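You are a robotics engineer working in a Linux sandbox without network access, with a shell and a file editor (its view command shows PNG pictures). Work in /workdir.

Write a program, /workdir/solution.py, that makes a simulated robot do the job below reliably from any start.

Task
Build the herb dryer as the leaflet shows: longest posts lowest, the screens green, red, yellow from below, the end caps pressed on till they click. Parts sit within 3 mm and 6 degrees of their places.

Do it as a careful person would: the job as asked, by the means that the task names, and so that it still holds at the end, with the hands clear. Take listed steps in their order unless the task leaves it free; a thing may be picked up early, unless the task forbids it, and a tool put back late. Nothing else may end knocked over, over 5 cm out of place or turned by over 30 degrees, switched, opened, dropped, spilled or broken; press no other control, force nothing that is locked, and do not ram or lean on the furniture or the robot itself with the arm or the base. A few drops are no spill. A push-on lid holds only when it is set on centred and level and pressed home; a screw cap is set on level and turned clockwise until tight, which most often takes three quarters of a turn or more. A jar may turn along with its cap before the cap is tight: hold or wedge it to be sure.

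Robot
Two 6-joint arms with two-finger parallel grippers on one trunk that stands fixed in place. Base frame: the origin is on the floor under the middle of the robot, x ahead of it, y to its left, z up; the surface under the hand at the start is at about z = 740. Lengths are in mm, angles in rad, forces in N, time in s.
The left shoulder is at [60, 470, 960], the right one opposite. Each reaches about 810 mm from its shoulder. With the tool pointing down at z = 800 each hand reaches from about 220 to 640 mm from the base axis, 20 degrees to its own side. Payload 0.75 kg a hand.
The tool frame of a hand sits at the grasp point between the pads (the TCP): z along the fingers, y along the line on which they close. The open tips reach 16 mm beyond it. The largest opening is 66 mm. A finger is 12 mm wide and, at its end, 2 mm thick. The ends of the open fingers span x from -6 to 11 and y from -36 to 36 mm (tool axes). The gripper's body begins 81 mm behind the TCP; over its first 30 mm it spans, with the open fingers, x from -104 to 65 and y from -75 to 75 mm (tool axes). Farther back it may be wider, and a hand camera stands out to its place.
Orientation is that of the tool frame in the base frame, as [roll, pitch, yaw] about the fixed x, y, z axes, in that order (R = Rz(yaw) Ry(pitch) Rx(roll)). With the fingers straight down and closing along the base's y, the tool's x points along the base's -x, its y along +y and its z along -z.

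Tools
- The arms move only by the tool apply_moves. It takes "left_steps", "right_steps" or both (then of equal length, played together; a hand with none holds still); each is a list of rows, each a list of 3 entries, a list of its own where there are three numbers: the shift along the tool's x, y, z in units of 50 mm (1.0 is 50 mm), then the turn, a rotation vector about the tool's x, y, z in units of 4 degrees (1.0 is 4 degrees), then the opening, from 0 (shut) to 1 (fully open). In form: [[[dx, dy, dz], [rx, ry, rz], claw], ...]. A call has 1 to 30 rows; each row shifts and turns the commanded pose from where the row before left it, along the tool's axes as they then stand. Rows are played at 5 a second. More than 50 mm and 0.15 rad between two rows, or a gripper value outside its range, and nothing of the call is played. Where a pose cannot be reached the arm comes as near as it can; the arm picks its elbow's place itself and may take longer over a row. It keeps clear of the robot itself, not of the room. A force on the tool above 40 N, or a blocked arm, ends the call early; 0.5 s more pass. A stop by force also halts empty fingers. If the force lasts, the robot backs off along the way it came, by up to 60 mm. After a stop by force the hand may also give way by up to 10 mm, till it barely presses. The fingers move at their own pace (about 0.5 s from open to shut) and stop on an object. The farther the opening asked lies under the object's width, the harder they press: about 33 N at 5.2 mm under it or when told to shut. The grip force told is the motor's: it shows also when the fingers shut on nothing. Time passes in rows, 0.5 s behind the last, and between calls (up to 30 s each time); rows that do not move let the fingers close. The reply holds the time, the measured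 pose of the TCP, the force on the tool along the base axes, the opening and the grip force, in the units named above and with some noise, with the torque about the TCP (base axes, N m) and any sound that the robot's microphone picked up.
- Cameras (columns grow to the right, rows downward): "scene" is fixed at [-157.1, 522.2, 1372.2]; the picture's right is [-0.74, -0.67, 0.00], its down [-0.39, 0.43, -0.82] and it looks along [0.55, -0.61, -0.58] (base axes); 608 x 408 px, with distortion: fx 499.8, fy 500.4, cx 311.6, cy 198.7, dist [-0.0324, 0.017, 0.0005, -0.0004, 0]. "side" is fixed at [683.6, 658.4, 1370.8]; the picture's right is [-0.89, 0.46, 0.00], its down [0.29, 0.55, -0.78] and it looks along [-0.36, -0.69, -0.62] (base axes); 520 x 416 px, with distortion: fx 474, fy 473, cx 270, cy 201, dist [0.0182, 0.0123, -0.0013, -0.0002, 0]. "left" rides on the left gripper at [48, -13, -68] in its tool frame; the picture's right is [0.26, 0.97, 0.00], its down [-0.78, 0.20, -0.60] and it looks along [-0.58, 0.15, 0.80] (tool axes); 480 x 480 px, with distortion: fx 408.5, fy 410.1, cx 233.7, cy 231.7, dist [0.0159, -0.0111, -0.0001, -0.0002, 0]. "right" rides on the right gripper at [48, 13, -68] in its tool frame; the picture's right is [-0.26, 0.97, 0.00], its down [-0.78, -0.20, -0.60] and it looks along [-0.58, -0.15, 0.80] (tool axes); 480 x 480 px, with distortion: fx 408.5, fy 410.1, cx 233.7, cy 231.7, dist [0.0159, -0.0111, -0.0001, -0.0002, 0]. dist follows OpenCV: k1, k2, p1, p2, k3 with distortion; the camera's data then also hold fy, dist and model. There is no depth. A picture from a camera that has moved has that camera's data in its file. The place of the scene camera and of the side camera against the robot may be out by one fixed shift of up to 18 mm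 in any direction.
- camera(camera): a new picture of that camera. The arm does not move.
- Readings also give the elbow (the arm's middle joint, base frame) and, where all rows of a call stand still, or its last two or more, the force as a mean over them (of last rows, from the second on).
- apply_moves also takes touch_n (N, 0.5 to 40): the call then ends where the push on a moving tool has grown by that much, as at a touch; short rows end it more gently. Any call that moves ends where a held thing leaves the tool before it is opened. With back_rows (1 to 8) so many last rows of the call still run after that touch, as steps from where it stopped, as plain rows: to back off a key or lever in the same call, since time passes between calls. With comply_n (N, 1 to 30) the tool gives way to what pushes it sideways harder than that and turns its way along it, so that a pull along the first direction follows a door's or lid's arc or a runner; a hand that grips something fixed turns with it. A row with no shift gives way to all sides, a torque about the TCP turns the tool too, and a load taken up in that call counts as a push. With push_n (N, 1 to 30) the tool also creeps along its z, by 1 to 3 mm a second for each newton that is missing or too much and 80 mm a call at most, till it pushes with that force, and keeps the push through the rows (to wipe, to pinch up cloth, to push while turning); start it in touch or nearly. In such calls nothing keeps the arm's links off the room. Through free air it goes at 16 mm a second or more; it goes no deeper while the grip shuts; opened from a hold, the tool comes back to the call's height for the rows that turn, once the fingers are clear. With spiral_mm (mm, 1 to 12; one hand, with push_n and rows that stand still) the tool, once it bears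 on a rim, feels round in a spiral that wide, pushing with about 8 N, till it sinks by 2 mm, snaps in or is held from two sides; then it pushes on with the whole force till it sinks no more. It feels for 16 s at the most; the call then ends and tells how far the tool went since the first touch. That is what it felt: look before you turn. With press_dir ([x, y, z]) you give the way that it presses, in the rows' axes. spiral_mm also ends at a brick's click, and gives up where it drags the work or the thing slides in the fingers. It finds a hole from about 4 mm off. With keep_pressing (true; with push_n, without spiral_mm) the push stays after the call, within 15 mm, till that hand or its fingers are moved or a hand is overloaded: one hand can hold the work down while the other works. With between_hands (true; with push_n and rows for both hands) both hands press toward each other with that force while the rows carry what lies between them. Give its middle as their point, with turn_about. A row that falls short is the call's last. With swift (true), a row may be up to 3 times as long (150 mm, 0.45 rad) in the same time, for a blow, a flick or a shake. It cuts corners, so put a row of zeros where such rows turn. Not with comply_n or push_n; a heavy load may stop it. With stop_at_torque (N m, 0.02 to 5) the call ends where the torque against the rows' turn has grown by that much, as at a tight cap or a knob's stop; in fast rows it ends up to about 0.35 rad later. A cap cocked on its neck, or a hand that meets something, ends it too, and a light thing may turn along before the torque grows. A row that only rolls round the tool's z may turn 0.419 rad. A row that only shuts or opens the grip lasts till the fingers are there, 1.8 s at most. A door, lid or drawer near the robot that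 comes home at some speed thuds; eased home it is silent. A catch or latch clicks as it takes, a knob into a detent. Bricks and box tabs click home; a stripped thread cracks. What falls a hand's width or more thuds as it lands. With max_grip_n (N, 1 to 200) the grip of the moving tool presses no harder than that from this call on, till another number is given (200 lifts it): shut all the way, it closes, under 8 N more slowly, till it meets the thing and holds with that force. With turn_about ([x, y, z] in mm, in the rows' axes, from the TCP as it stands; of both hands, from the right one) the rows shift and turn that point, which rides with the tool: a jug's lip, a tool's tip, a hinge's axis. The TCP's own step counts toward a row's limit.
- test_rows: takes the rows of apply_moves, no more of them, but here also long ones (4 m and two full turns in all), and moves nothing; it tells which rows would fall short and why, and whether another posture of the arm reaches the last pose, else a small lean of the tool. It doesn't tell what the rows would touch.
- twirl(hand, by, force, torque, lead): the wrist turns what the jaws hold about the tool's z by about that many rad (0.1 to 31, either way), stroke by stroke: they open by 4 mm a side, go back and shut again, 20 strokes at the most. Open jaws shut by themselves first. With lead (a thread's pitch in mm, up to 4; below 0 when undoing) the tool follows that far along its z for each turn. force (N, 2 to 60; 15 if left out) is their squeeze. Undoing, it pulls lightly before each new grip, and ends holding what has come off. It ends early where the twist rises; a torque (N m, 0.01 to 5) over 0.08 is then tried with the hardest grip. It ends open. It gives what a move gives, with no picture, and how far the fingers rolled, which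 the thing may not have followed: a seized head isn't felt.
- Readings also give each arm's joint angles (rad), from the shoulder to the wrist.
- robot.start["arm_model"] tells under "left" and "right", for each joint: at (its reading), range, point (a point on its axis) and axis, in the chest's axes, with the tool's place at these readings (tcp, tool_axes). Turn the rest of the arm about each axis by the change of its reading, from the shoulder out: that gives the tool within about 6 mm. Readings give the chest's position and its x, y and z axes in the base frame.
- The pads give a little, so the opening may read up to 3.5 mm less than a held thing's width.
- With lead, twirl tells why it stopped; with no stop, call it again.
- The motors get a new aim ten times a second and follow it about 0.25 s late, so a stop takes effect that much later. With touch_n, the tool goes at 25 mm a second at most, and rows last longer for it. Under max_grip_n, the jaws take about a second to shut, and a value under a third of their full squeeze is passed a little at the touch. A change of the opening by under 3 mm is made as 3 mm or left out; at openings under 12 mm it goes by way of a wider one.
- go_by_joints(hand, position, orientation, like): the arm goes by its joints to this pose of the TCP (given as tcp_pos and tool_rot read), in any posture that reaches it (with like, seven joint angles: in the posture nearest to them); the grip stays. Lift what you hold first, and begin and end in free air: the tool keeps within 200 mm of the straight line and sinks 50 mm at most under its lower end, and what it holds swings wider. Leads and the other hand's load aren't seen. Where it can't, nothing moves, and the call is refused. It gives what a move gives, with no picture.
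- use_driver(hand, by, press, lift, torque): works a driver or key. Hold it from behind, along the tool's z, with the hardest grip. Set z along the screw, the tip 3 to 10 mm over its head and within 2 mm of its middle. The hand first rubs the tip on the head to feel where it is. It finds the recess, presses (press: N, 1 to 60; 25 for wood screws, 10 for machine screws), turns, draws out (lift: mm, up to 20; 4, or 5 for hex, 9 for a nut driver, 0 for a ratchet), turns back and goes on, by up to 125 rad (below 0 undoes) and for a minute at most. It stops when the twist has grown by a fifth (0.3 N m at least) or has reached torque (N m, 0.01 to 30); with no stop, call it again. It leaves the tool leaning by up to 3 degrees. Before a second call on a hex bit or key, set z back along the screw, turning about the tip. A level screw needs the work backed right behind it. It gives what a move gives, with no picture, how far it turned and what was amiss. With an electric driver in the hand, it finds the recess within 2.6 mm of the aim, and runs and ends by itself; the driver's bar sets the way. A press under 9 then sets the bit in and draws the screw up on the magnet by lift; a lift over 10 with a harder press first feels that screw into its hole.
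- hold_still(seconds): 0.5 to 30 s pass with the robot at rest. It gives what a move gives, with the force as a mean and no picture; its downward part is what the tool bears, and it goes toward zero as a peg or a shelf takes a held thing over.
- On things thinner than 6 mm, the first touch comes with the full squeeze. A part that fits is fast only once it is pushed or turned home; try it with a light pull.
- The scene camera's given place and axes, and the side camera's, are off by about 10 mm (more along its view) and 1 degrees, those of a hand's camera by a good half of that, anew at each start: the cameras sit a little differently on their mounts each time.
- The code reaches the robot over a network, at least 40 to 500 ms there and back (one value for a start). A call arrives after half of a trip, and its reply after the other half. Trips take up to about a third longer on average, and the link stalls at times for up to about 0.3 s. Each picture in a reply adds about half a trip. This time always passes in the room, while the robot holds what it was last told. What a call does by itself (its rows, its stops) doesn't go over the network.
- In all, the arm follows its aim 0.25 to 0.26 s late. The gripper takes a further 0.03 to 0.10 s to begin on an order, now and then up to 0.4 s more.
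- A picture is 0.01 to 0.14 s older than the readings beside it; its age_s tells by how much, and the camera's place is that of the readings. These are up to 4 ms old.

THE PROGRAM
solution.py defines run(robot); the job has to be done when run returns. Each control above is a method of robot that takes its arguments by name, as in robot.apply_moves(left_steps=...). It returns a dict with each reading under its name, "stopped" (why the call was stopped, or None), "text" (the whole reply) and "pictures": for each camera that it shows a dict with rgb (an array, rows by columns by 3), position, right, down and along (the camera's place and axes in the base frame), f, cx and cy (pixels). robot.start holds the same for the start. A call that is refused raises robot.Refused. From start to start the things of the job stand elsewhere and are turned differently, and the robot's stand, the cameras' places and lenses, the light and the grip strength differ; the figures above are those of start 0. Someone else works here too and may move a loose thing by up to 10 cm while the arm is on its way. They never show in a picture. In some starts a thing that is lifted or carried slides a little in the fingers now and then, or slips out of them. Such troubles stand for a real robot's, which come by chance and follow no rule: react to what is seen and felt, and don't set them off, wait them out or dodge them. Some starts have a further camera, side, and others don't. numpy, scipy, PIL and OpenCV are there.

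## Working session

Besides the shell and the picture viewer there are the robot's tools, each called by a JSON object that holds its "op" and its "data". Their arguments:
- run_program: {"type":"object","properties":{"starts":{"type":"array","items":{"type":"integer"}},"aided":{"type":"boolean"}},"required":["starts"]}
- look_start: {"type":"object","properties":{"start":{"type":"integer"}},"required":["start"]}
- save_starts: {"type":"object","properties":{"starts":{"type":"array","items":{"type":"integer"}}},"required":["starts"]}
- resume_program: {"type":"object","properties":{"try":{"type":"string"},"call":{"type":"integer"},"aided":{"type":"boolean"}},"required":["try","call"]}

Start 0 reads:
time: 0.0
left_tcp_pos: [414.9, 313.8, 1070.5]
left_tool_rot: [3.138, -0.011, -3.141]
left_contact_force: [-0.5, 0.1, -0.2]
left_torque: [-0.01, -0.02, 0.0]
left_grip_width: 66.0
left_grip_force: 0.0
left_joint angles: [0.414, 0.105, 0.0, 1.405, 0.002, 1.644, 0.412]
left_elbow: [142.8, 434.0, 1252.1]
right_tcp_pos: [343.4, -87.0, 1013.8]
right_tool_rot: [-3.129, -0.009, -3.14]
right_contact_force: [-0.4, 0.3, 0.7]
right_torque: [-0.04, 0.02, 0.05]
right_grip_width: 66.0
right_grip_force: 0.2
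right_joint angles: [0.934, 0.431, 0.0, 1.121, 0.0, 1.606, 0.932]
right_elbow: [167.2, -326.1, 1208.1]
chest position: [0.0, 0.1, 960.1]
chest axes: [[1.0, 0.0004, 0.0], [-0.0004, 1.0, 0.0], [0.0, 0.0, 1.0]]
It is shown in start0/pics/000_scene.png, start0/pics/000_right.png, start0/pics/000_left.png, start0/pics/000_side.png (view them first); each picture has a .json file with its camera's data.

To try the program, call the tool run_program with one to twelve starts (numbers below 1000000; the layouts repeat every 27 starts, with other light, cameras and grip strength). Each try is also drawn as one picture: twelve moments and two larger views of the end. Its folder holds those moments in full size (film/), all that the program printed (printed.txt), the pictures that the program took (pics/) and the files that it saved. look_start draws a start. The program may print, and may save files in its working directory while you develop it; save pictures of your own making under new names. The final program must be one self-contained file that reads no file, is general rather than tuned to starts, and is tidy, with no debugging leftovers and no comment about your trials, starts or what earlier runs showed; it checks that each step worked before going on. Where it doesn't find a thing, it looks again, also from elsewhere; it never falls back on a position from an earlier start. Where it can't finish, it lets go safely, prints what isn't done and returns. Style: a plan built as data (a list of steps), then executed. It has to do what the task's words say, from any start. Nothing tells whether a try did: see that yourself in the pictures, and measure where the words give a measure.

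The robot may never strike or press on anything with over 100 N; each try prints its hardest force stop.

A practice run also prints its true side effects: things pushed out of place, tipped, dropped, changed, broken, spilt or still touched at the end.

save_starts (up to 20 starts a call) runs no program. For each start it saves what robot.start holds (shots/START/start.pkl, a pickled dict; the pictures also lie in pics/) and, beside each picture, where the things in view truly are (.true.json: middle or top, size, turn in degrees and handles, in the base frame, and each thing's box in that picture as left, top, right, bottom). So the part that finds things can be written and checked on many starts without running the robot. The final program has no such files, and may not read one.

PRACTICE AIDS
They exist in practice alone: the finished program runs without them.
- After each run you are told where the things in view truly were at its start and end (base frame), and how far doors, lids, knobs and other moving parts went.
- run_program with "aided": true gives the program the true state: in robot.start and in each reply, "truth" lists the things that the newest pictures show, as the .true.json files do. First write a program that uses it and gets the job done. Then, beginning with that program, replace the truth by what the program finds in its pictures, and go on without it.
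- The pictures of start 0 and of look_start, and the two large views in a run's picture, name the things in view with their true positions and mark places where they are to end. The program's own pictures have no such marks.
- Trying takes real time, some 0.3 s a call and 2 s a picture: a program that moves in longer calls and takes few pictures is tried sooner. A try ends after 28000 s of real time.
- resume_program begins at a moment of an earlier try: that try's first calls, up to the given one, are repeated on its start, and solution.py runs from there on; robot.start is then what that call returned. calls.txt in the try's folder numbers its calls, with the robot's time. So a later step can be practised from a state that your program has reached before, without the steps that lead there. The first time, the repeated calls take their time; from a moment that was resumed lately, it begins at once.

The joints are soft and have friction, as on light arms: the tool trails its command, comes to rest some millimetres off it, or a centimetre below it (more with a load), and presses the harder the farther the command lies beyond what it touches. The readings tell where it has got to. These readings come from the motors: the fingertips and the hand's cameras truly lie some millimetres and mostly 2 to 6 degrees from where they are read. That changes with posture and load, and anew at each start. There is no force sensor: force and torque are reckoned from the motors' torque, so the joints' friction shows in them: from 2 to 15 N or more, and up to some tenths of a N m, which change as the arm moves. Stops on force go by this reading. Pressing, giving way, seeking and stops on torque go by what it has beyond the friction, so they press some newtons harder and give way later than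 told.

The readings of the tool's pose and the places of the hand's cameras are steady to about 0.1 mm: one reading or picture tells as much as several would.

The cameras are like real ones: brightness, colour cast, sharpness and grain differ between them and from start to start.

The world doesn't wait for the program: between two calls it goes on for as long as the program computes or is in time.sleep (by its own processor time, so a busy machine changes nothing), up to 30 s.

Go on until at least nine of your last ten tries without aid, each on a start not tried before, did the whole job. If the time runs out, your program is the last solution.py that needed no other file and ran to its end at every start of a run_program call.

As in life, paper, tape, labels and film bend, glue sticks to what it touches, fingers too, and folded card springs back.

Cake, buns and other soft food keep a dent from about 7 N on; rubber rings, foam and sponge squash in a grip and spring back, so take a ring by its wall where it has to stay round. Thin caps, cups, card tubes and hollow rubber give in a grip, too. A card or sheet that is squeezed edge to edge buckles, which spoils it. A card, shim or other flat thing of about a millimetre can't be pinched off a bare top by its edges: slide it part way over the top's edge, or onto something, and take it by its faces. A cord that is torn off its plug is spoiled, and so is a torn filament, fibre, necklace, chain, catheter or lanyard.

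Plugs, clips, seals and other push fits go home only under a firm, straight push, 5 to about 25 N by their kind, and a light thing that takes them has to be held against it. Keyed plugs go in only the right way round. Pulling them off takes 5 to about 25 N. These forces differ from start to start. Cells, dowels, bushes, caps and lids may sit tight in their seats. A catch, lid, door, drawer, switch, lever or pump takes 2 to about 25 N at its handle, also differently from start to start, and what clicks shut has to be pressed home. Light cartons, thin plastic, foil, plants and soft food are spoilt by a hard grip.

```bash
cd /workdir; ls -laR . | head -50; cat start0/pics/*.json
```

```text
.:
total 16
drwxr-xr-x  4 agent agent 4096 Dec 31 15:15 .
drwxr-xr-x 22 root  root  4096 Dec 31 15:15 ..
drwxr-xr-x  2 agent agent 4096 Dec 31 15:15 pics
drwxr-xr-x  3 agent agent 4096 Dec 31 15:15 start0

./pics:
total 8
drwxr-xr-x 2 agent agent 4096 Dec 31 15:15 .
drwxr-xr-x 4 agent agent 4096 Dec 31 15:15 ..

./start0:
total 12
drwxr-xr-x 3 agent agent 4096 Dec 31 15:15 .
drwxr-xr-x 4 agent agent 4096 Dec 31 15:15 ..
drwxr-xr-x 2 agent agent 4096 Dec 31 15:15 pics

./start0/pics:
total 1372
drwxr-xr-x 2 agent agent   4096 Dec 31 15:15 .
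drwxr-xr-x 3 agent agent   4096 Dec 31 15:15 ..
-rw-r--r-- 1 agent agent    274 Jan  1  1970 000_left.json
-rw-r--r-- 1 agent agent 360271 Jan  1  1970 000_left.png
-rw-r--r-- 1 agent agent    278 Jan  1  1970 000_right.json
-rw-r--r-- 1 agent agent 277738 Jan  1  1970 000_right.png
-rw-r--r-- 1 agent agent    275 Jan  1  1970 000_scene.json
-rw-r--r-- 1 agent agent 377965 Jan  1  1970 000_scene.png
-rw-r--r-- 1 agent agent    274 Jan  1  1970 000_side.json
-rw-r--r-- 1 agent agent 359529 Jan  1  1970 000_side.png
{"position": [366.5, 301.7, 1138.0], "right": [-0.2561, 0.9666, 0.007], "down": [0.7828, 0.2032, 0.5882], "along": [0.567, 0.1561, -0.8087], "f": 408.5, "cx": 233.7, "cy": 231.7, "fy": 410.1, "dist": [0.0159, -0.0111, -0.0001, -0.0002, 0], "model": "radial", "age_s": 0.101}{"position": [295.9, -72.8, 1081.8], "right": [0.2534, 0.9672, -0.0149], "down": [0.7821, -0.1958, 0.5915], "along": [0.5693, -0.1616, -0.8061], "f": 408.5, "cx": 233.7, "cy": 231.7, "fy": 410.1, "dist": [0.0159, -0.0111, -0.0001, -0.0002, 0], "model": "radial", "age_s": 0.097}{"position": [-157.1, 522.2, 1372.2], "right": [-0.7422, -0.6701, 0.0], "down": [-0.388, 0.4298, -0.8153], "along": [0.5464, -0.6051, -0.5791], "f": 499.8, "cx": 311.6, "cy": 198.7, "fy": 500.4, "dist": [-0.0324, 0.017, 0.0005, -0.0004, 0], "model": "radial", "age_s": 0.079}{"position": [683.6, 658.4, 1370.8], "right": [-0.8857, 0.4643, 0.0], "down": [0.2881, 0.5495, -0.7842], "along": [-0.3641, -0.6946, -0.6205], "f": 474.0, "cx": 270.0, "cy": 201.0, "fy": 473.0, "dist": [0.0182, 0.0123, -0.0013, -0.0002, 0], "model": "radial", "age_s": 0.09}
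```

View /workdir/start0/pics/000_scene.png

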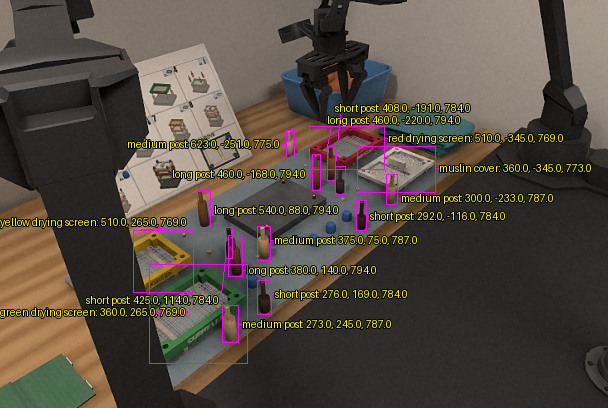

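View /workdir/start0/pics/000_side.png

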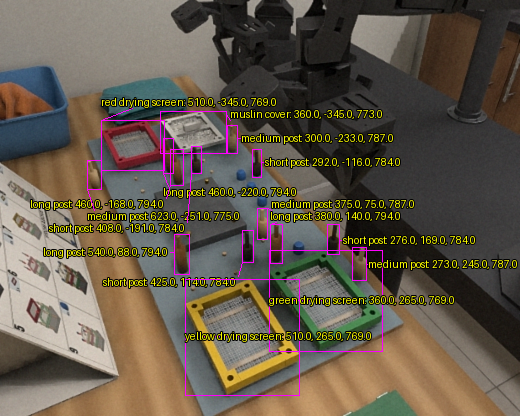

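View /workdir/start0/pics/000_left.png

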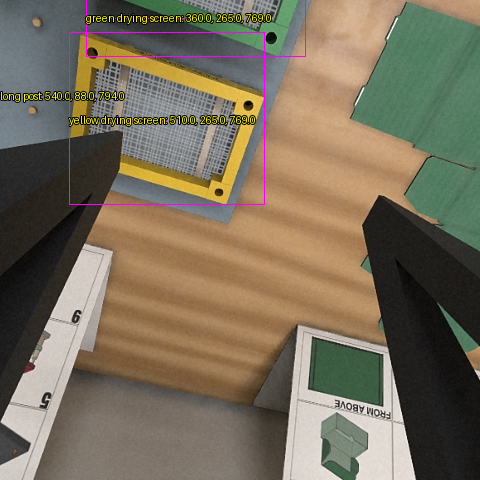

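View /workdir/start0/pics/000_right.png

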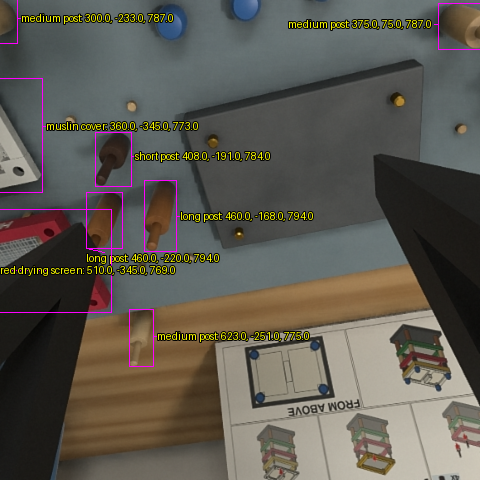

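{"op": "save_starts", "data": {"starts": [0,1,2,3,4,5,6,7,8,9,10,11,12,13,14,15,16,17,18,19]}}

```text
shots/0: start.pkl, pics/000_scene.true.json, pics/000_right.true.json, pics/000_left.true.json, pics/000_side.true.json
shots/1: start.pkl, pics/000_scene.true.json, pics/000_right.true.json, pics/000_left.true.json, pics/000_side.true.json
shots/2: start.pkl, pics/000_scene.true.json, pics/000_right.true.json, pics/000_left.true.json, pics/000_side.true.json
shots/3: start.pkl, pics/000_scene.true.json, pics/000_right.true.json, pics/000_left.true.json, pics/000_side.true.json
shots/4: start.pkl, pics/000_scene.true.json, pics/000_right.true.json, pics/000_left.true.json, pics/000_side.true.json
shots/5: start.pkl, pics/000_scene.true.json, pics/000_right.true.json, pics/000_left.true.json, pics/000_side.true.json
shots/6: start.pkl, pics/000_scene.true.json, pics/000_right.true.json, pics/000_left.true.json, pics/000_side.true.json
shots/7: start.pkl, pics/000_scene.true.json, pics/000_right.true.json, pics/000_left.true.json, pics/000_side.true.json
shots/8: start.pkl, pics/000_scene.true.json, pics/000_right.true.json, pics/000_left.true.json, pics/000_side.true.json
shots/9: start.pkl, pics/000_scene.true.json, pics/000_right.true.json, pics/000_left.true.json, pics/000_side.true.json
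shots/10: start.pkl, pics/000_scene.true.json, pics/000_right.true.json, pics/000_left.true.json, pics/000_side.true.json
shots/11: start.pkl, pics/000_scene.true.json, pics/000_right.true.json, pics/000_left.true.json, pics/000_side.true.json
shots/12: start.pkl, pics/000_scene.true.json, pics/000_right.true.json, pics/000_left.true.json, pics/000_side.true.json
shots/13: start.pkl, pics/000_scene.true.json, pics/000_right.true.json, pics/000_left.true.json, pics/000_side.true.json
shots/14: start.pkl, pics/000_scene.true.json, pics/000_right.true.json, pics/000_left.true.json, pics/000_side.true.json
shots/15: start.pkl, pics/000_scene.true.json, pics/000_right.true.json, pics/000_left.true.json, pics/000_side.true.json
shots/16: start.pkl, pics/000_scene.true.json, pics/000_right.true.json, pics/000_left.true.json, pics/000_side.true.json
shots/17: start.pkl, pics/000_scene.true.json, pics/000_right.true.json, pics/000_left.true.json, pics/000_side.true.json
shots/18: start.pkl, pics/000_scene.true.json, pics/000_right.true.json, pics/000_left.true.json, pics/000_side.true.json
shots/19: start.pkl, pics/000_scene.true.json, pics/000_right.true.json, pics/000_left.true.json, pics/000_side.true.json
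```

```bash
cd /workdir; nproc; free -g; python3 -c "
import sys, numpy, scipy, cv2, PIL; print(sys.version, numpy.__version__, scipy.__version__, cv2.__version__, PIL.__version__)"; pip list 2>/dev/null; ls -R shots | head -40
```

```text
2
               total        used        free      shared  buff/cache   available
Mem:               3           0           3           0           0           3
Swap:              0           0           0
3.13.15 (main, Aug  5 2026, 12:25:43) [GCC 15.3.0] 2.3.5 1.16.1 4.12.0 12.3.0
shots:
0
1
10
11
12
13
14
15
16
17
18
19
2
3
4
5
6
7
8
9

shots/0:
pics
start.pkl

shots/0/pics:
000_left.json
000_left.png
000_left.true.json
000_right.json
000_right.png
000_right.true.json
000_scene.json
000_scene.png
000_scene.true.json
000_side.json
000_side.png
000_side.true.json
```

```bash
cd /workdir; for c in scene side left right; do cat shots/0/pics/000_$c.true.json; echo; echo; done; python3 -c "
import pickle
s=pickle.load(open('shots/0/start.pkl','rb'))
for k,v in s.items():
    if k=='pictures':
        for c,p in v.items(): print(c,{a:(b if a!='rgb' else b.shape) for a,b in p.items()})
    else: print(k,repr(v))
"
```

```text
{"time_s": 0.0, "things": [{"name": "long post", "centre": [540.0, 88.0, 794.0], "size": [20.0, 20.0, 84.0], "yaw": -90.0, "tilt": 0, "foot_top_z": [752.0, 836.0], "box": [197, 190, 210, 227]}, {"name": "long post", "centre": [460.0, -220.0, 794.0], "size": [20.0, 20.0, 84.0], "yaw": -90.0, "tilt": 0, "foot_top_z": [752.0, 836.0], "box": [327, 146, 335, 180]}, {"name": "long post", "centre": [380.0, 140.0, 794.0], "size": [20.0, 20.0, 84.0], "yaw": -90.0, "tilt": 0, "foot_top_z": [752.0, 836.0], "box": [228, 235, 242, 276]}, {"name": "long post", "centre": [460.0, -168.0, 794.0], "size": [20.0, 20.0, 84.0], "yaw":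 -90.0, "tilt": 0, "foot_top_z": [752.0, 836.0], "box": [312, 154, 320, 190]}, {"name": "green drying screen", "centre": [360.0, 265.0, 769.0], "size": [162.0, 114.0, 18.0], "yaw": -90.0, "tilt": 0, "foot_top_z": [760.0, 778.0], "box": [149, 264, 247, 363]}, {"name": "medium post", "centre": [623.0, -251.0, 775.0], "size": [20.0, 20.0, 70.0], "yaw": 136.0, "tilt": 0, "foot_top_z": [740.0, 810.0], "box": [286, 130, 294, 157]}, {"name": "medium post", "centre": [273.0, 245.0, 787.0], "size": [20.0, 20.0, 70.0], "yaw": 19.0, "tilt": 0, "foot_top_z": [752.0, 822.0], "box": [222, 305, 238, 342]}, {"name": "medium post", "centre": [300.0, -233.0, 787.0], "size": [20.0, 20.0, 70.0], "yaw": 107.0, "tilt": 0, "foot_top_z": [752.0, 822.0], "box": [386, 174, 397, 204]}, {"name": "medium post", "centre": [375.0, 75.0, 787.0], "size": [20.0, 20.0, 70.0], "yaw": 112.0, "tilt": 0, "foot_top_z": [752.0, 822.0], "box": [257, 226, 270, 260]}, {"name": "red drying screen", "centre": [510.0, -345.0, 769.0], "size": [162.0, 114.0, 18.0], "yaw": -90.0, "tilt": 0, "foot_top_z": [760.0, 778.0], "box": [309, 126, 384, 169]}, {"name": "short post", "centre": [408.0, -191.0, 784.0], "size": [20.0, 20.0, 65.0], "yaw": -51.0, "tilt": 0, "foot_top_z": [752.0, 817.0], "box": [335, 166, 345, 194]}, {"name": "short post", "centre": [276.0, 169.0, 784.0], "size": [20.0, 20.0, 65.0], "yaw": -69.0, "tilt": 0, "foot_top_z": [752.0, 817.0], "box": [257, 280, 271, 314]}, {"name": "short post", "centre": [292.0, -116.0, 784.0], "size": [20.0, 20.0, 65.0], "yaw": 159.0, "tilt": 0, "foot_top_z": [752.0, 817.0], "box": [356, 200, 366, 230]}, {"name": "short post", "centre": [425.0, 114.0, 784.0], "size": [20.0, 20.0, 65.0], "yaw": 81.0, "tilt": 0, "foot_top_z": [752.0, 817.0], "box": [225, 227, 232, 258]}, {"name":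 "yellow drying screen", "centre": [510.0, 265.0, 769.0], "size": [162.0, 114.0, 18.0], "yaw": -90.0, "tilt": 0, "foot_top_z": [760.0, 778.0], "box": [133, 230, 193, 292]}, {"name": "muslin cover", "centre": [360.0, -345.0, 773.0], "size": [162.0, 114.0, 27.0], "yaw": -90.0, "tilt": 0, "foot_top_z": [760.0, 787.0], "box": [357, 146, 435, 192]}]}

{"time_s": 0.0, "things": [{"name": "long post", "centre": [540.0, 88.0, 794.0], "size": [20.0, 20.0, 84.0], "yaw": -90.0, "tilt": 0, "foot_top_z": [752.0, 836.0], "box": [174, 234, 189, 274]}, {"name": "long post", "centre": [460.0, -220.0, 794.0], "size": [20.0, 20.0, 84.0], "yaw": -90.0, "tilt": 0, "foot_top_z": [752.0, 836.0], "box": [163, 138, 173, 173]}, {"name": "long post", "centre": [380.0, 140.0, 794.0], "size": [20.0, 20.0, 84.0], "yaw": -90.0, "tilt": 0, "foot_top_z": [752.0, 836.0], "box": [270, 224, 282, 263]}, {"name": "long post", "centre": [460.0, -168.0, 794.0], "size": [20.0, 20.0, 84.0], "yaw": -90.0, "tilt": 0, "foot_top_z": [752.0, 836.0], "box": [170, 149, 183, 185]}, {"name": "green drying screen", "centre": [360.0, 265.0, 769.0], "size": [162.0, 114.0, 18.0], "yaw": -90.0, "tilt": 0, "foot_top_z": [760.0, 778.0], "box": [269, 250, 382, 351]}, {"name": "medium post", "centre": [623.0, -251.0, 775.0], "size": [20.0, 20.0, 70.0], "yaw": 136.0, "tilt": 0, "foot_top_z": [740.0, 810.0], "box": [87, 160, 101, 189]}, {"name": "medium post", "centre": [273.0, 245.0, 787.0], "size": [20.0, 20.0, 70.0], "yaw": 19.0, "tilt": 0, "foot_top_z": [752.0, 822.0], "box": [352, 247, 366, 280]}, {"name": "medium post", "centre": [300.0, -233.0, 787.0], "size": [20.0, 20.0, 70.0], "yaw": 107.0, "tilt": 0, "foot_top_z": [752.0, 822.0], "box": [227, 125, 237, 153]}, {"name": "medium post", "centre": [375.0, 75.0, 787.0], "size":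 [20.0, 20.0, 70.0], "yaw": 112.0, "tilt": 0, "foot_top_z": [752.0, 822.0], "box": [257, 208, 267, 239]}, {"name": "red drying screen", "centre": [510.0, -345.0, 769.0], "size": [162.0, 114.0, 18.0], "yaw": -90.0, "tilt": 0, "foot_top_z": [760.0, 778.0], "box": [101, 120, 164, 170]}, {"name": "short post", "centre": [408.0, -191.0, 784.0], "size": [20.0, 20.0, 65.0], "yaw": -51.0, "tilt": 0, "foot_top_z": [752.0, 817.0], "box": [191, 146, 201, 173]}, {"name": "short post", "centre": [276.0, 169.0, 784.0], "size": [20.0, 20.0, 65.0], "yaw": -69.0, "tilt": 0, "foot_top_z": [752.0, 817.0], "box": [327, 224, 339, 254]}, {"name": "short post", "centre": [292.0, -116.0, 784.0], "size": [20.0, 20.0, 65.0], "yaw": 159.0, "tilt": 0, "foot_top_z": [752.0, 817.0], "box": [252, 149, 261, 177]}, {"name": "short post", "centre": [425.0, 114.0, 784.0], "size": [20.0, 20.0, 65.0], "yaw": 81.0, "tilt": 0, "foot_top_z": [752.0, 817.0], "box": [242, 230, 253, 262]}, {"name": "yellow drying screen", "centre": [510.0, 265.0, 769.0], "size": [162.0, 114.0, 18.0], "yaw": -90.0, "tilt": 0, "foot_top_z": [760.0, 778.0], "box": [185, 279, 299, 395]}, {"name": "muslin cover", "centre": [360.0, -345.0, 773.0], "size": [162.0, 114.0, 27.0], "yaw": -90.0, "tilt": 0, "foot_top_z": [760.0, 787.0], "box": [160, 111, 226, 153]}]}

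{"time_s": 0.0, "things": [{"name": "long post", "centre": [540.0, 88.0, 794.0], "size": [20.0, 20.0, 84.0], "yaw": -90.0, "tilt": 0, "foot_top_z": [752.0, 836.0], "box": [-15, 87, -11, 102]}, {"name": "long post", "centre": [460.0, -220.0, 794.0], "size": [20.0, 20.0, 84.0], "yaw": -90.0, "tilt": 0, "foot_top_z": [752.0, 836.0]}, {"name": "long post", "centre": [380.0, 140.0, 794.0], "size": [20.0, 20.0, 84.0], "yaw": -90.0, "tilt": 0, "foot_top_z": [752.0, 836.0]}, {"name": "long post", "centre": [460.0, -168.0, 794.0], "size": [20.0, 20.0, 84.0], "yaw": -90.0, "tilt": 0, "foot_top_z": [752.0, 836.0]}, {"name": "green drying screen", "centre": [360.0, 265.0, 769.0], "size": [162.0, 114.0, 18.0], "yaw": -90.0, "tilt": 0, "foot_top_z": [760.0, 778.0], "box": [86, -18, 305, 56]}, {"name": "medium post", "centre": [623.0, -251.0, 775.0], "size": [20.0, 20.0, 70.0], "yaw": 136.0, "tilt": 0, "foot_top_z": [740.0, 810.0]}, {"name": "medium post", "centre": [273.0, 245.0, 787.0], "size": [20.0, 20.0, 70.0], "yaw": 19.0, "tilt": 0, "foot_top_z": [752.0, 822.0]}, {"name": "medium post", "centre": [300.0, -233.0, 787.0], "size": [20.0, 20.0, 70.0], "yaw": 107.0, "tilt": 0, "foot_top_z": [752.0, 822.0]}, {"name": "medium post", "centre": [375.0, 75.0, 787.0], "size": [20.0, 20.0, 70.0], "yaw": 112.0, "tilt": 0, "foot_top_z": [752.0, 822.0]}, {"name": "red drying screen", "centre": [510.0, -345.0, 769.0], "size": [162.0, 114.0, 18.0], "yaw": -90.0, "tilt": 0, "foot_top_z": [760.0, 778.0]}, {"name": "short post", "centre": [408.0, -191.0, 784.0], "size": [20.0, 20.0, 65.0], "yaw": -51.0, "tilt": 0, "foot_top_z": [752.0, 817.0]}, {"name": "short post", "centre": [276.0, 169.0, 784.0], "size": [20.0, 20.0, 65.0], "yaw": -69.0, "tilt": 0, "foot_top_z": [752.0, 817.0]}, {"name": "short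 post", "centre": [292.0, -116.0, 784.0], "size": [20.0, 20.0, 65.0], "yaw": 159.0, "tilt": 0, "foot_top_z": [752.0, 817.0]}, {"name": "short post", "centre": [425.0, 114.0, 784.0], "size": [20.0, 20.0, 65.0], "yaw": 81.0, "tilt": 0, "foot_top_z": [752.0, 817.0]}, {"name": "yellow drying screen", "centre": [510.0, 265.0, 769.0], "size": [162.0, 114.0, 18.0], "yaw": -90.0, "tilt": 0, "foot_top_z": [760.0, 778.0], "box": [69, 32, 264, 204]}, {"name": "muslin cover", "centre": [360.0, -345.0, 773.0], "size": [162.0, 114.0, 27.0], "yaw": -90.0, "tilt": 0, "foot_top_z": [760.0, 787.0]}]}

{"time_s": 0.0, "things": [{"name": "long post", "centre": [540.0, 88.0, 794.0], "size": [20.0, 20.0, 84.0], "yaw": -90.0, "tilt": 0, "foot_top_z": [752.0, 836.0]}, {"name": "long post", "centre": [460.0, -220.0, 794.0], "size": [20.0, 20.0, 84.0], "yaw": -90.0, "tilt": 0, "foot_top_z": [752.0, 836.0], "box": [86, 192, 122, 248]}, {"name": "long post", "centre": [380.0, 140.0, 794.0], "size": [20.0, 20.0, 84.0], "yaw": -90.0, "tilt": 0, "foot_top_z": [752.0, 836.0]}, {"name": "long post", "centre": [460.0, -168.0, 794.0], "size": [20.0, 20.0, 84.0], "yaw": -90.0, "tilt": 0, "foot_top_z": [752.0, 836.0], "box": [144, 180, 176, 251]}, {"name": "green drying screen", "centre": [360.0, 265.0, 769.0], "size": [162.0, 114.0, 18.0], "yaw": -90.0, "tilt": 0, "foot_top_z": [760.0, 778.0]}, {"name": "medium post", "centre": [623.0, -251.0, 775.0], "size": [20.0, 20.0, 70.0], "yaw": 136.0, "tilt": 0, "foot_top_z": [740.0, 810.0], "box": [129, 309, 153, 366]}, {"name": "medium post", "centre": [273.0, 245.0, 787.0], "size": [20.0, 20.0, 70.0], "yaw": 19.0, "tilt": 0, "foot_top_z": [752.0, 822.0]}, {"name": "medium post", "centre": [300.0, -233.0, 787.0], "size": [20.0, 20.0, 70.0], "yaw": 107.0, "tilt":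 0, "foot_top_z": [752.0, 822.0], "box": [-15, -1, 17, 43]}, {"name": "medium post", "centre": [375.0, 75.0, 787.0], "size": [20.0, 20.0, 70.0], "yaw": 112.0, "tilt": 0, "foot_top_z": [752.0, 822.0], "box": [438, 3, 483, 49]}, {"name": "red drying screen", "centre": [510.0, -345.0, 769.0], "size": [162.0, 114.0, 18.0], "yaw": -90.0, "tilt": 0, "foot_top_z": [760.0, 778.0], "box": [-15, 209, 111, 312]}, {"name": "short post", "centre": [408.0, -191.0, 784.0], "size": [20.0, 20.0, 65.0], "yaw": -51.0, "tilt": 0, "foot_top_z": [752.0, 817.0], "box": [95, 132, 131, 186]}, {"name": "short post", "centre": [276.0, 169.0, 784.0], "size": [20.0, 20.0, 65.0], "yaw": -69.0, "tilt": 0, "foot_top_z": [752.0, 817.0]}, {"name": "short post", "centre": [292.0, -116.0, 784.0], "size": [20.0, 20.0, 65.0], "yaw": 159.0, "tilt": 0, "foot_top_z": [752.0, 817.0]}, {"name": "short post", "centre": [425.0, 114.0, 784.0], "size": [20.0, 20.0, 65.0], "yaw": 81.0, "tilt": 0, "foot_top_z": [752.0, 817.0]}, {"name": "yellow drying screen", "centre": [510.0, 265.0, 769.0], "size": [162.0, 114.0, 18.0], "yaw": -90.0, "tilt": 0, "foot_top_z": [760.0, 778.0]}, {"name": "muslin cover", "centre": [360.0, -345.0, 773.0], "size": [162.0, 114.0, 27.0], "yaw": -90.0, "tilt": 0, "foot_top_z": [760.0, 787.0], "box": [-15, 78, 42, 192]}]}

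stopped None
text 'time: 0.0\nleft_tcp_pos: [414.9, 313.8, 1070.5]\nleft_tool_rot: [3.138, -0.011, -3.141]\nleft_contact_force: [-0.5, 0.1, -0.2]\nleft_torque: [-0.01, -0.02, 0.0]\nleft_grip_width: 66.0\nleft_grip_force: 0.0\nleft_joint angles: [0.414, 0.105, 0.0, 1.405, 0.002, 1.644, 0.412]\nleft_elbow: [142.8, 434.0, 1252.1]\nright_tcp_pos: [343.4, -87.0, 1013.8]\nright_tool_rot: [-3.129, -0.009, -3.14]\nright_contact_force: [-0.4, 0.3, 0.7]\nright_torque: [-0.04, 0.02, 0.05]\nright_grip_width: 66.0\nright_grip_force: 0.2\nright_joint angles: [0.934, 0.431, 0.0, 1.121, 0.0, 1.606, 0.932]\nright_elbow: [167.2, -326.1, 1208.1]\nchest position: [0.0, 0.1, 960.1]\nchest axes: [[1.0, 0.0004, 0.0], [-0.0004, 1.0, 0.0], [0.0, 0.0, 1.0]]'
time 0.0
left_tcp_pos [414.9, 313.8, 1070.5]
left_tool_rot [3.138, -0.011, -3.141]
left_contact_force [-0.5, 0.1, -0.2]
left_torque [-0.01, -0.02, 0.0]
left_grip_width 66.0
left_grip_force 0.0
left_joint angles [0.414, 0.105, 0.0, 1.405, 0.002, 1.644, 0.412]
left_elbow [142.8, 434.0, 1252.1]
right_tcp_pos [343.4, -87.0, 1013.8]
right_tool_rot [-3.129, -0.009, -3.14]
right_contact_force [-0.4, 0.3, 0.7]
right_torque [-0.04, 0.02, 0.05]
right_grip_width 66.0
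right_grip_force 0.2
right_joint angles [0.934, 0.431, 0.0, 1.121, 0.0, 1.606, 0.932]
right_elbow [167.2, -326.1, 1208.1]
chest position [0.0, 0.1, 960.1]
chest axes [[1.0, 0.0004, 0.0], [-0.0004, 1.0, 0.0], [0.0, 0.0, 1.0]]
scene {'position': array([-157.1,  522.2, 1372.2]), 'right': array([-0.7422, -0.6701,  0.    ]), 'down': array([-0.388 ,  0.4298, -0.8153]), 'along': array([ 0.5464, -0.6051, -0.5791]), 'f': 499.8, 'cx': 311.6, 'cy': 198.7, 'fy': 500.4, 'dist': array([-0.0324,  0.017 ,  0.0005, -0.0004,  0.    ]), 'model': 'radial', 'age_s': 0.079, 'rgb': (408, 608, 3)}
right {'position': array([ 295.9,  -72.8, 1081.8]), 'right': array([ 0.2534,  0.9672, -0.0149]), 'down': array([ 0.7821, -0.1958,  0.5915]), 'along': array([ 0.5693, -0.1616, -0.8061]), 'f': 408.5, 'cx': 233.7, 'cy': 231.7, 'fy': 410.1, 'dist': array([ 0.0159, -0.0111, -0.0001, -0.0002,  0.    ]), 'model': 'radial', 'age_s': 0.097, 'rgb': (480, 480, 3)}
left {'position': array([ 366.5,  301.7, 1138. ]), 'right': array([-0.2561,  0.9666,  0.007 ]), 'down': array([0.7828, 0.2032, 0.5882]), 'along': array([ 0.567 ,  0.1561, -0.8087]), 'f': 408.5, 'cx': 233.7, 'cy': 231.7, 'fy': 410.1, 'dist': array([ 0.0159, -0.0111, -0.0001, -0.0002,  0.    ]), 'model': 'radial', 'age_s': 0.101, 'rgb': (480, 480, 3)}
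side {'position': array([ 683.6,  658.4, 1370.8]), 'right': array([-0.8857,  0.4643,  0.    ]), 'down': array([ 0.2881,  0.5495, -0.7842]), 'along': array([-0.3641, -0.6946, -0.6205]), 'f': 474.0, 'cx': 270.0, 'cy': 201.0, 'fy': 473.0, 'dist': array([ 0.0182,  0.0123, -0.0013, -0.0002,  0.    ]), 'model': 'radial', 'age_s': 0.09, 'rgb': (416, 520, 3)}
arm_model {'left': {'at': [0.41399, 0.10542, 0.0, 1.40429, 0.00105, 1.64427, 0.41242], 'range': [[-3.05433, 3.05433], [-1.81514, 1.22173], [0.0, 0.0], [0.03491, 3.10669], [-3.05433, 3.05433], [-1.8326, 2.19911], [-3.05433, 3.05433]], 'point': [[60.0, 470.0, -48.0], [60.0, 470.0, 0.0], [60.0, 470.0, 0.0], [143.1, 433.5, 292.1], [325.9, 353.2, 304.3], [417.3, 313.0, 310.4], [416.0, 313.5, 205.7]], 'axis': [[0.0, 0.0, -1.0], [0.4022, 0.9155, 0.0], [0.0, 0.0, 0.0], [0.4022, 0.9155, 0.0], [-0.9138, 0.4015, -0.0611], [0.4023, 0.9155, -0.0011], [0.0118, -0.004, 0.9999]], 'slides': [False, False, False, False, False, False, False], 'tcp': [415.0, 313.8, 110.7], 'tool_axes': [[-0.9999, 0.0008, 0.011], [0.0009, 1.0, 0.004], [-0.011, 0.004, -0.9999]]}, 'right': {'at': [0.93427, 0.43162, 0.0, 1.1198, 0.00017, 1.60605, 0.93166], 'range': [[-3.05433, 3.05433], [-1.81514, 1.22173], [0.0, 0.0], [0.03491, 3.10669], [-3.05433, 3.05433], [-1.8326, 2.19911], [-3.05433, 3.05433]], 'point': [[60.0, -470.0, -48.1], [60.0, -470.0, 0.0], [60.0, -470.0, 0.0], [166.7, -325.6, 247.6], [285.6, -164.8, 251.5], [345.0, -84.4, 253.4], [344.0, -85.7, 148.7]], 'axis': [[0.0, 0.0, 1.0], [-0.8041, 0.5944, 0.0], [0.0, 0.0, 0.0], [-0.8041, 0.5944, 0.0], [0.5943, 0.804, 0.0194], [-0.8041, 0.5944, 0.0001], [-0.0095, -0.0127, -0.9999]], 'slides': [False, False, False, False, False, False, False], 'tcp': [343.2, -86.9, 53.7], 'tool_axes': [[-1.0, -0.0016, 0.0088],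 [-0.0017, 0.9999, -0.0127], [-0.0087, -0.0127, -0.9999]]}}
```

```bash
cd /workdir; mkdir -p v; cat > up.py <<'E'
import sys,cv2
# up.py in out scale [x0 y0 x1 y1]
im=cv2.imread(sys.argv[1]); s=float(sys.argv[3])
if len(sys.argv)>4:
    x0,y0,x1,y1=map(int,sys.argv[4:8]); im=im[y0:y1,x0:x1]
cv2.imwrite(sys.argv[2],cv2.resize(im,None,fx=s,fy=s,interpolation=cv2.INTER_CUBIC))
E
python3 up.py shots/0/pics/000_scene.png v/a.png 3.5 100 30 480 390; python3 up.py shots/0/pics/000_right.png v/b.png 2.5;  python3 up.py shots/0/pics/000_side.png v/c.png 2.5
```

```text
(no output)
```

View /workdir/v/a.png

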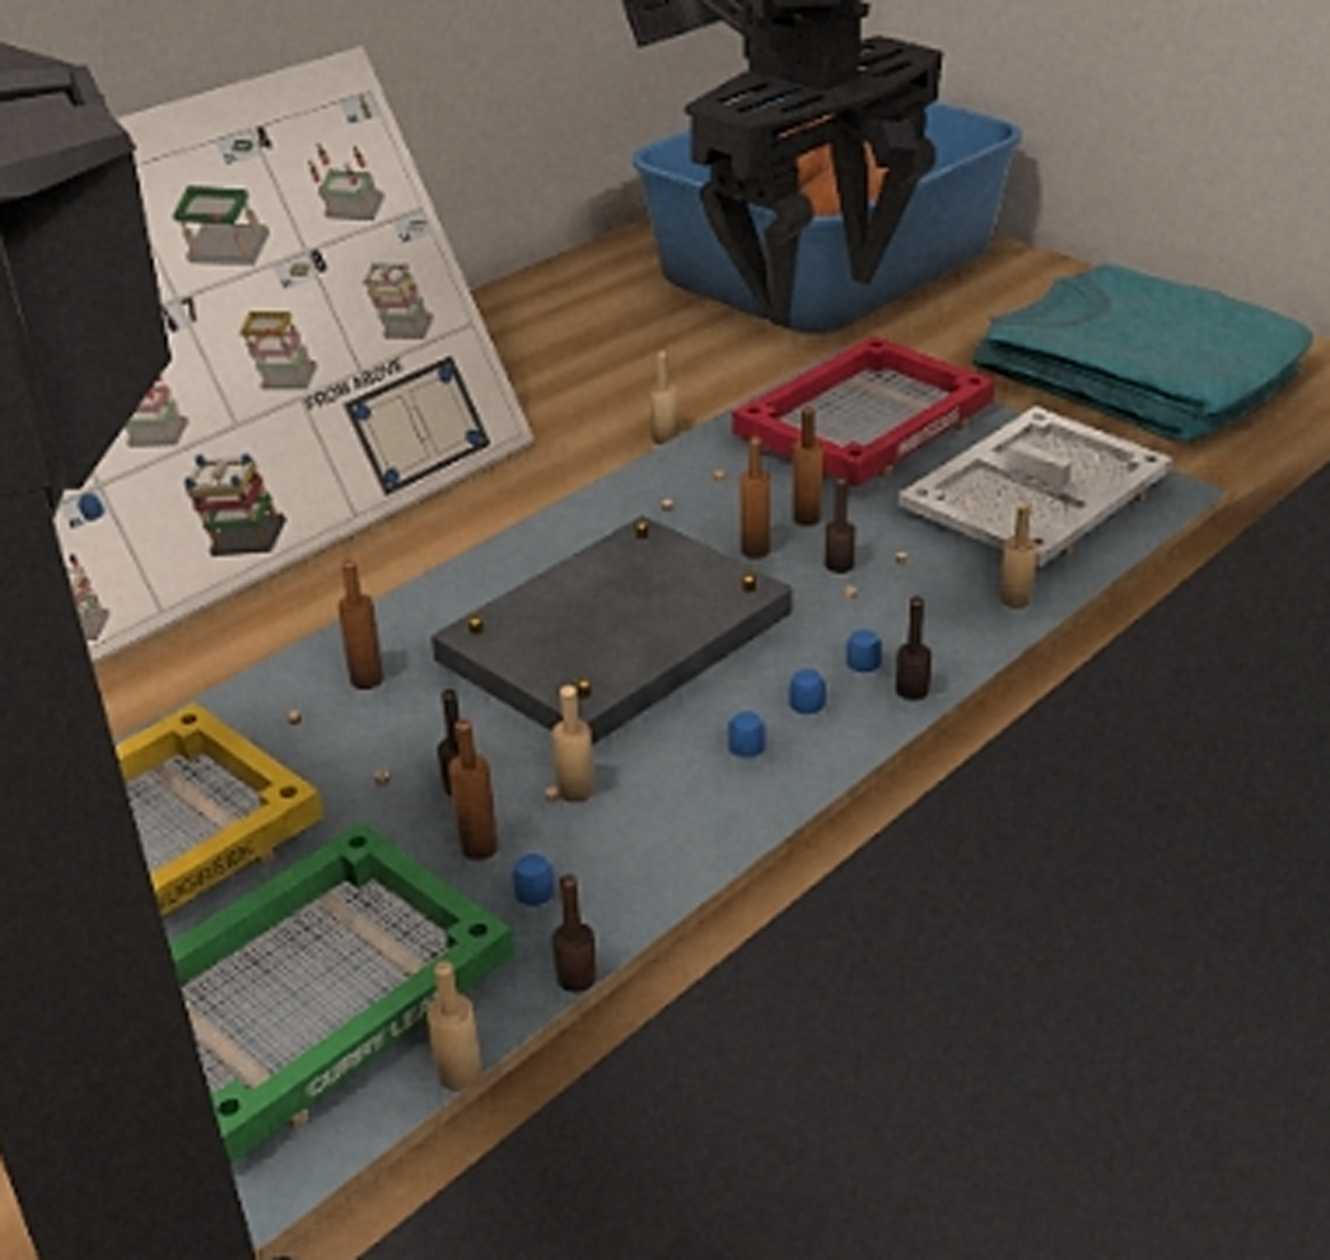

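View /workdir/v/b.png

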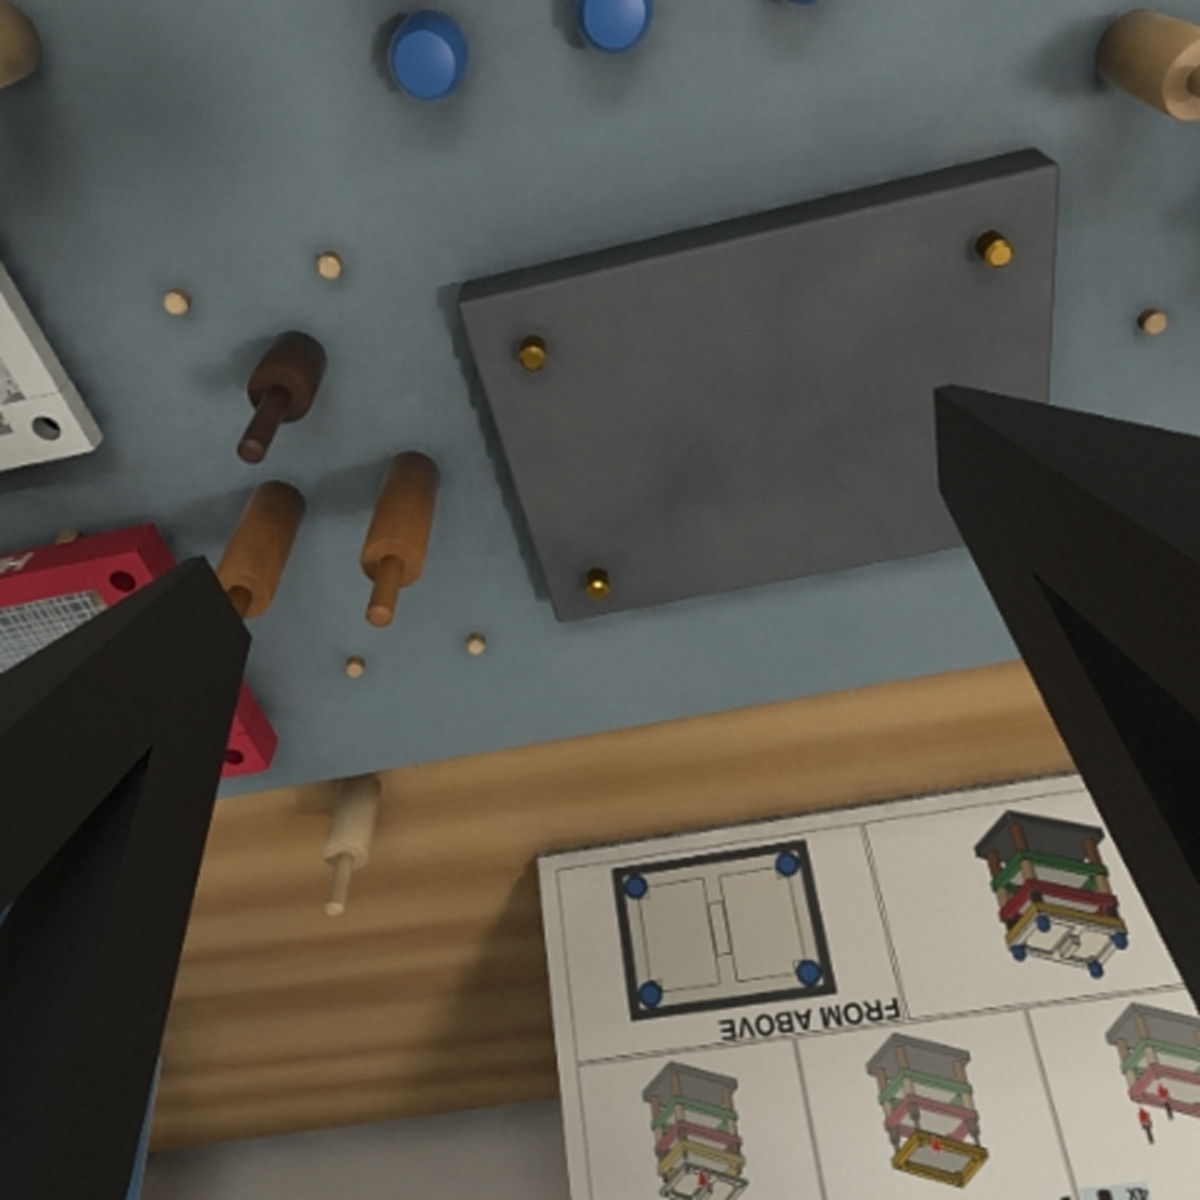

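View /workdir/v/c.png

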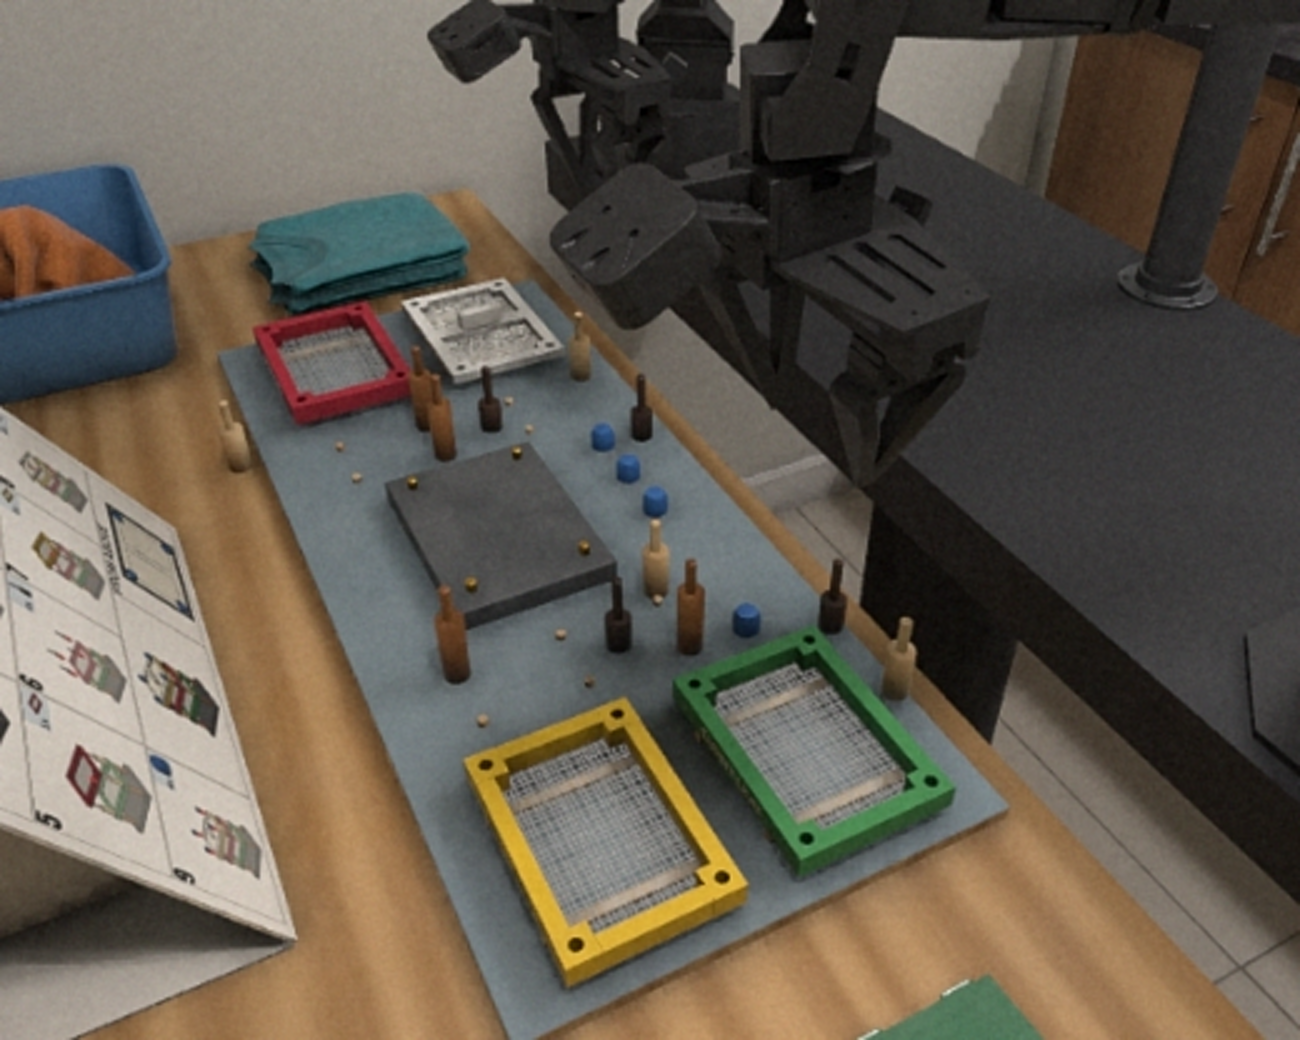

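{"op": "save_starts", "data": {"starts": [20,21,22,23,24,25,26,27,28,29,30,31,32,33,34,35,36,37,38,39]}}

```text
shots/20: start.pkl, pics/000_scene.true.json, pics/000_right.true.json, pics/000_left.true.json, pics/000_side.true.json
shots/21: start.pkl, pics/000_scene.true.json, pics/000_right.true.json, pics/000_left.true.json, pics/000_side.true.json
shots/22: start.pkl, pics/000_scene.true.json, pics/000_right.true.json, pics/000_left.true.json, pics/000_side.true.json
shots/23: start.pkl, pics/000_scene.true.json, pics/000_right.true.json, pics/000_left.true.json, pics/000_side.true.json
shots/24: start.pkl, pics/000_scene.true.json, pics/000_right.true.json, pics/000_left.true.json, pics/000_side.true.json
shots/25: start.pkl, pics/000_scene.true.json, pics/000_right.true.json, pics/000_left.true.json, pics/000_side.true.json
shots/26: start.pkl, pics/000_scene.true.json, pics/000_right.true.json, pics/000_left.true.json, pics/000_side.true.json
shots/27: start.pkl, pics/000_scene.true.json, pics/000_right.true.json, pics/000_left.true.json, pics/000_side.true.json
shots/28: start.pkl, pics/000_scene.true.json, pics/000_right.true.json, pics/000_left.true.json, pics/000_side.true.json
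shots/29: start.pkl, pics/000_scene.true.json, pics/000_right.true.json, pics/000_left.true.json, pics/000_side.true.json
shots/30: start.pkl, pics/000_scene.true.json, pics/000_right.true.json, pics/000_left.true.json, pics/000_side.true.json
shots/31: start.pkl, pics/000_scene.true.json, pics/000_right.true.json, pics/000_left.true.json, pics/000_side.true.json
shots/32: start.pkl, pics/000_scene.true.json, pics/000_right.true.json, pics/000_left.true.json, pics/000_side.true.json
shots/33: start.pkl, pics/000_scene.true.json, pics/000_right.true.json, pics/000_left.true.json, pics/000_side.true.json
shots/34: start.pkl, pics/000_scene.true.json, pics/000_right.true.json, pics/000_left.true.json, pics/000_side.true.json
shots/35: start.pkl, pics/000_scene.true.json, pics/000_right.true.json, pics/000_left.true.json, pics/000_side.true.json
shots/36: start.pkl, pics/000_scene.true.json, pics/000_right.true.json, pics/000_left.true.json, pics/000_side.true.json
shots/37: start.pkl, pics/000_scene.true.json, pics/000_right.true.json, pics/000_left.true.json, pics/000_side.true.json
shots/38: start.pkl, pics/000_scene.true.json, pics/000_right.true.json, pics/000_left.true.json, pics/000_side.true.json
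shots/39: start.pkl, pics/000_scene.true.json, pics/000_right.true.json, pics/000_left.true.json, pics/000_side.true.json
```

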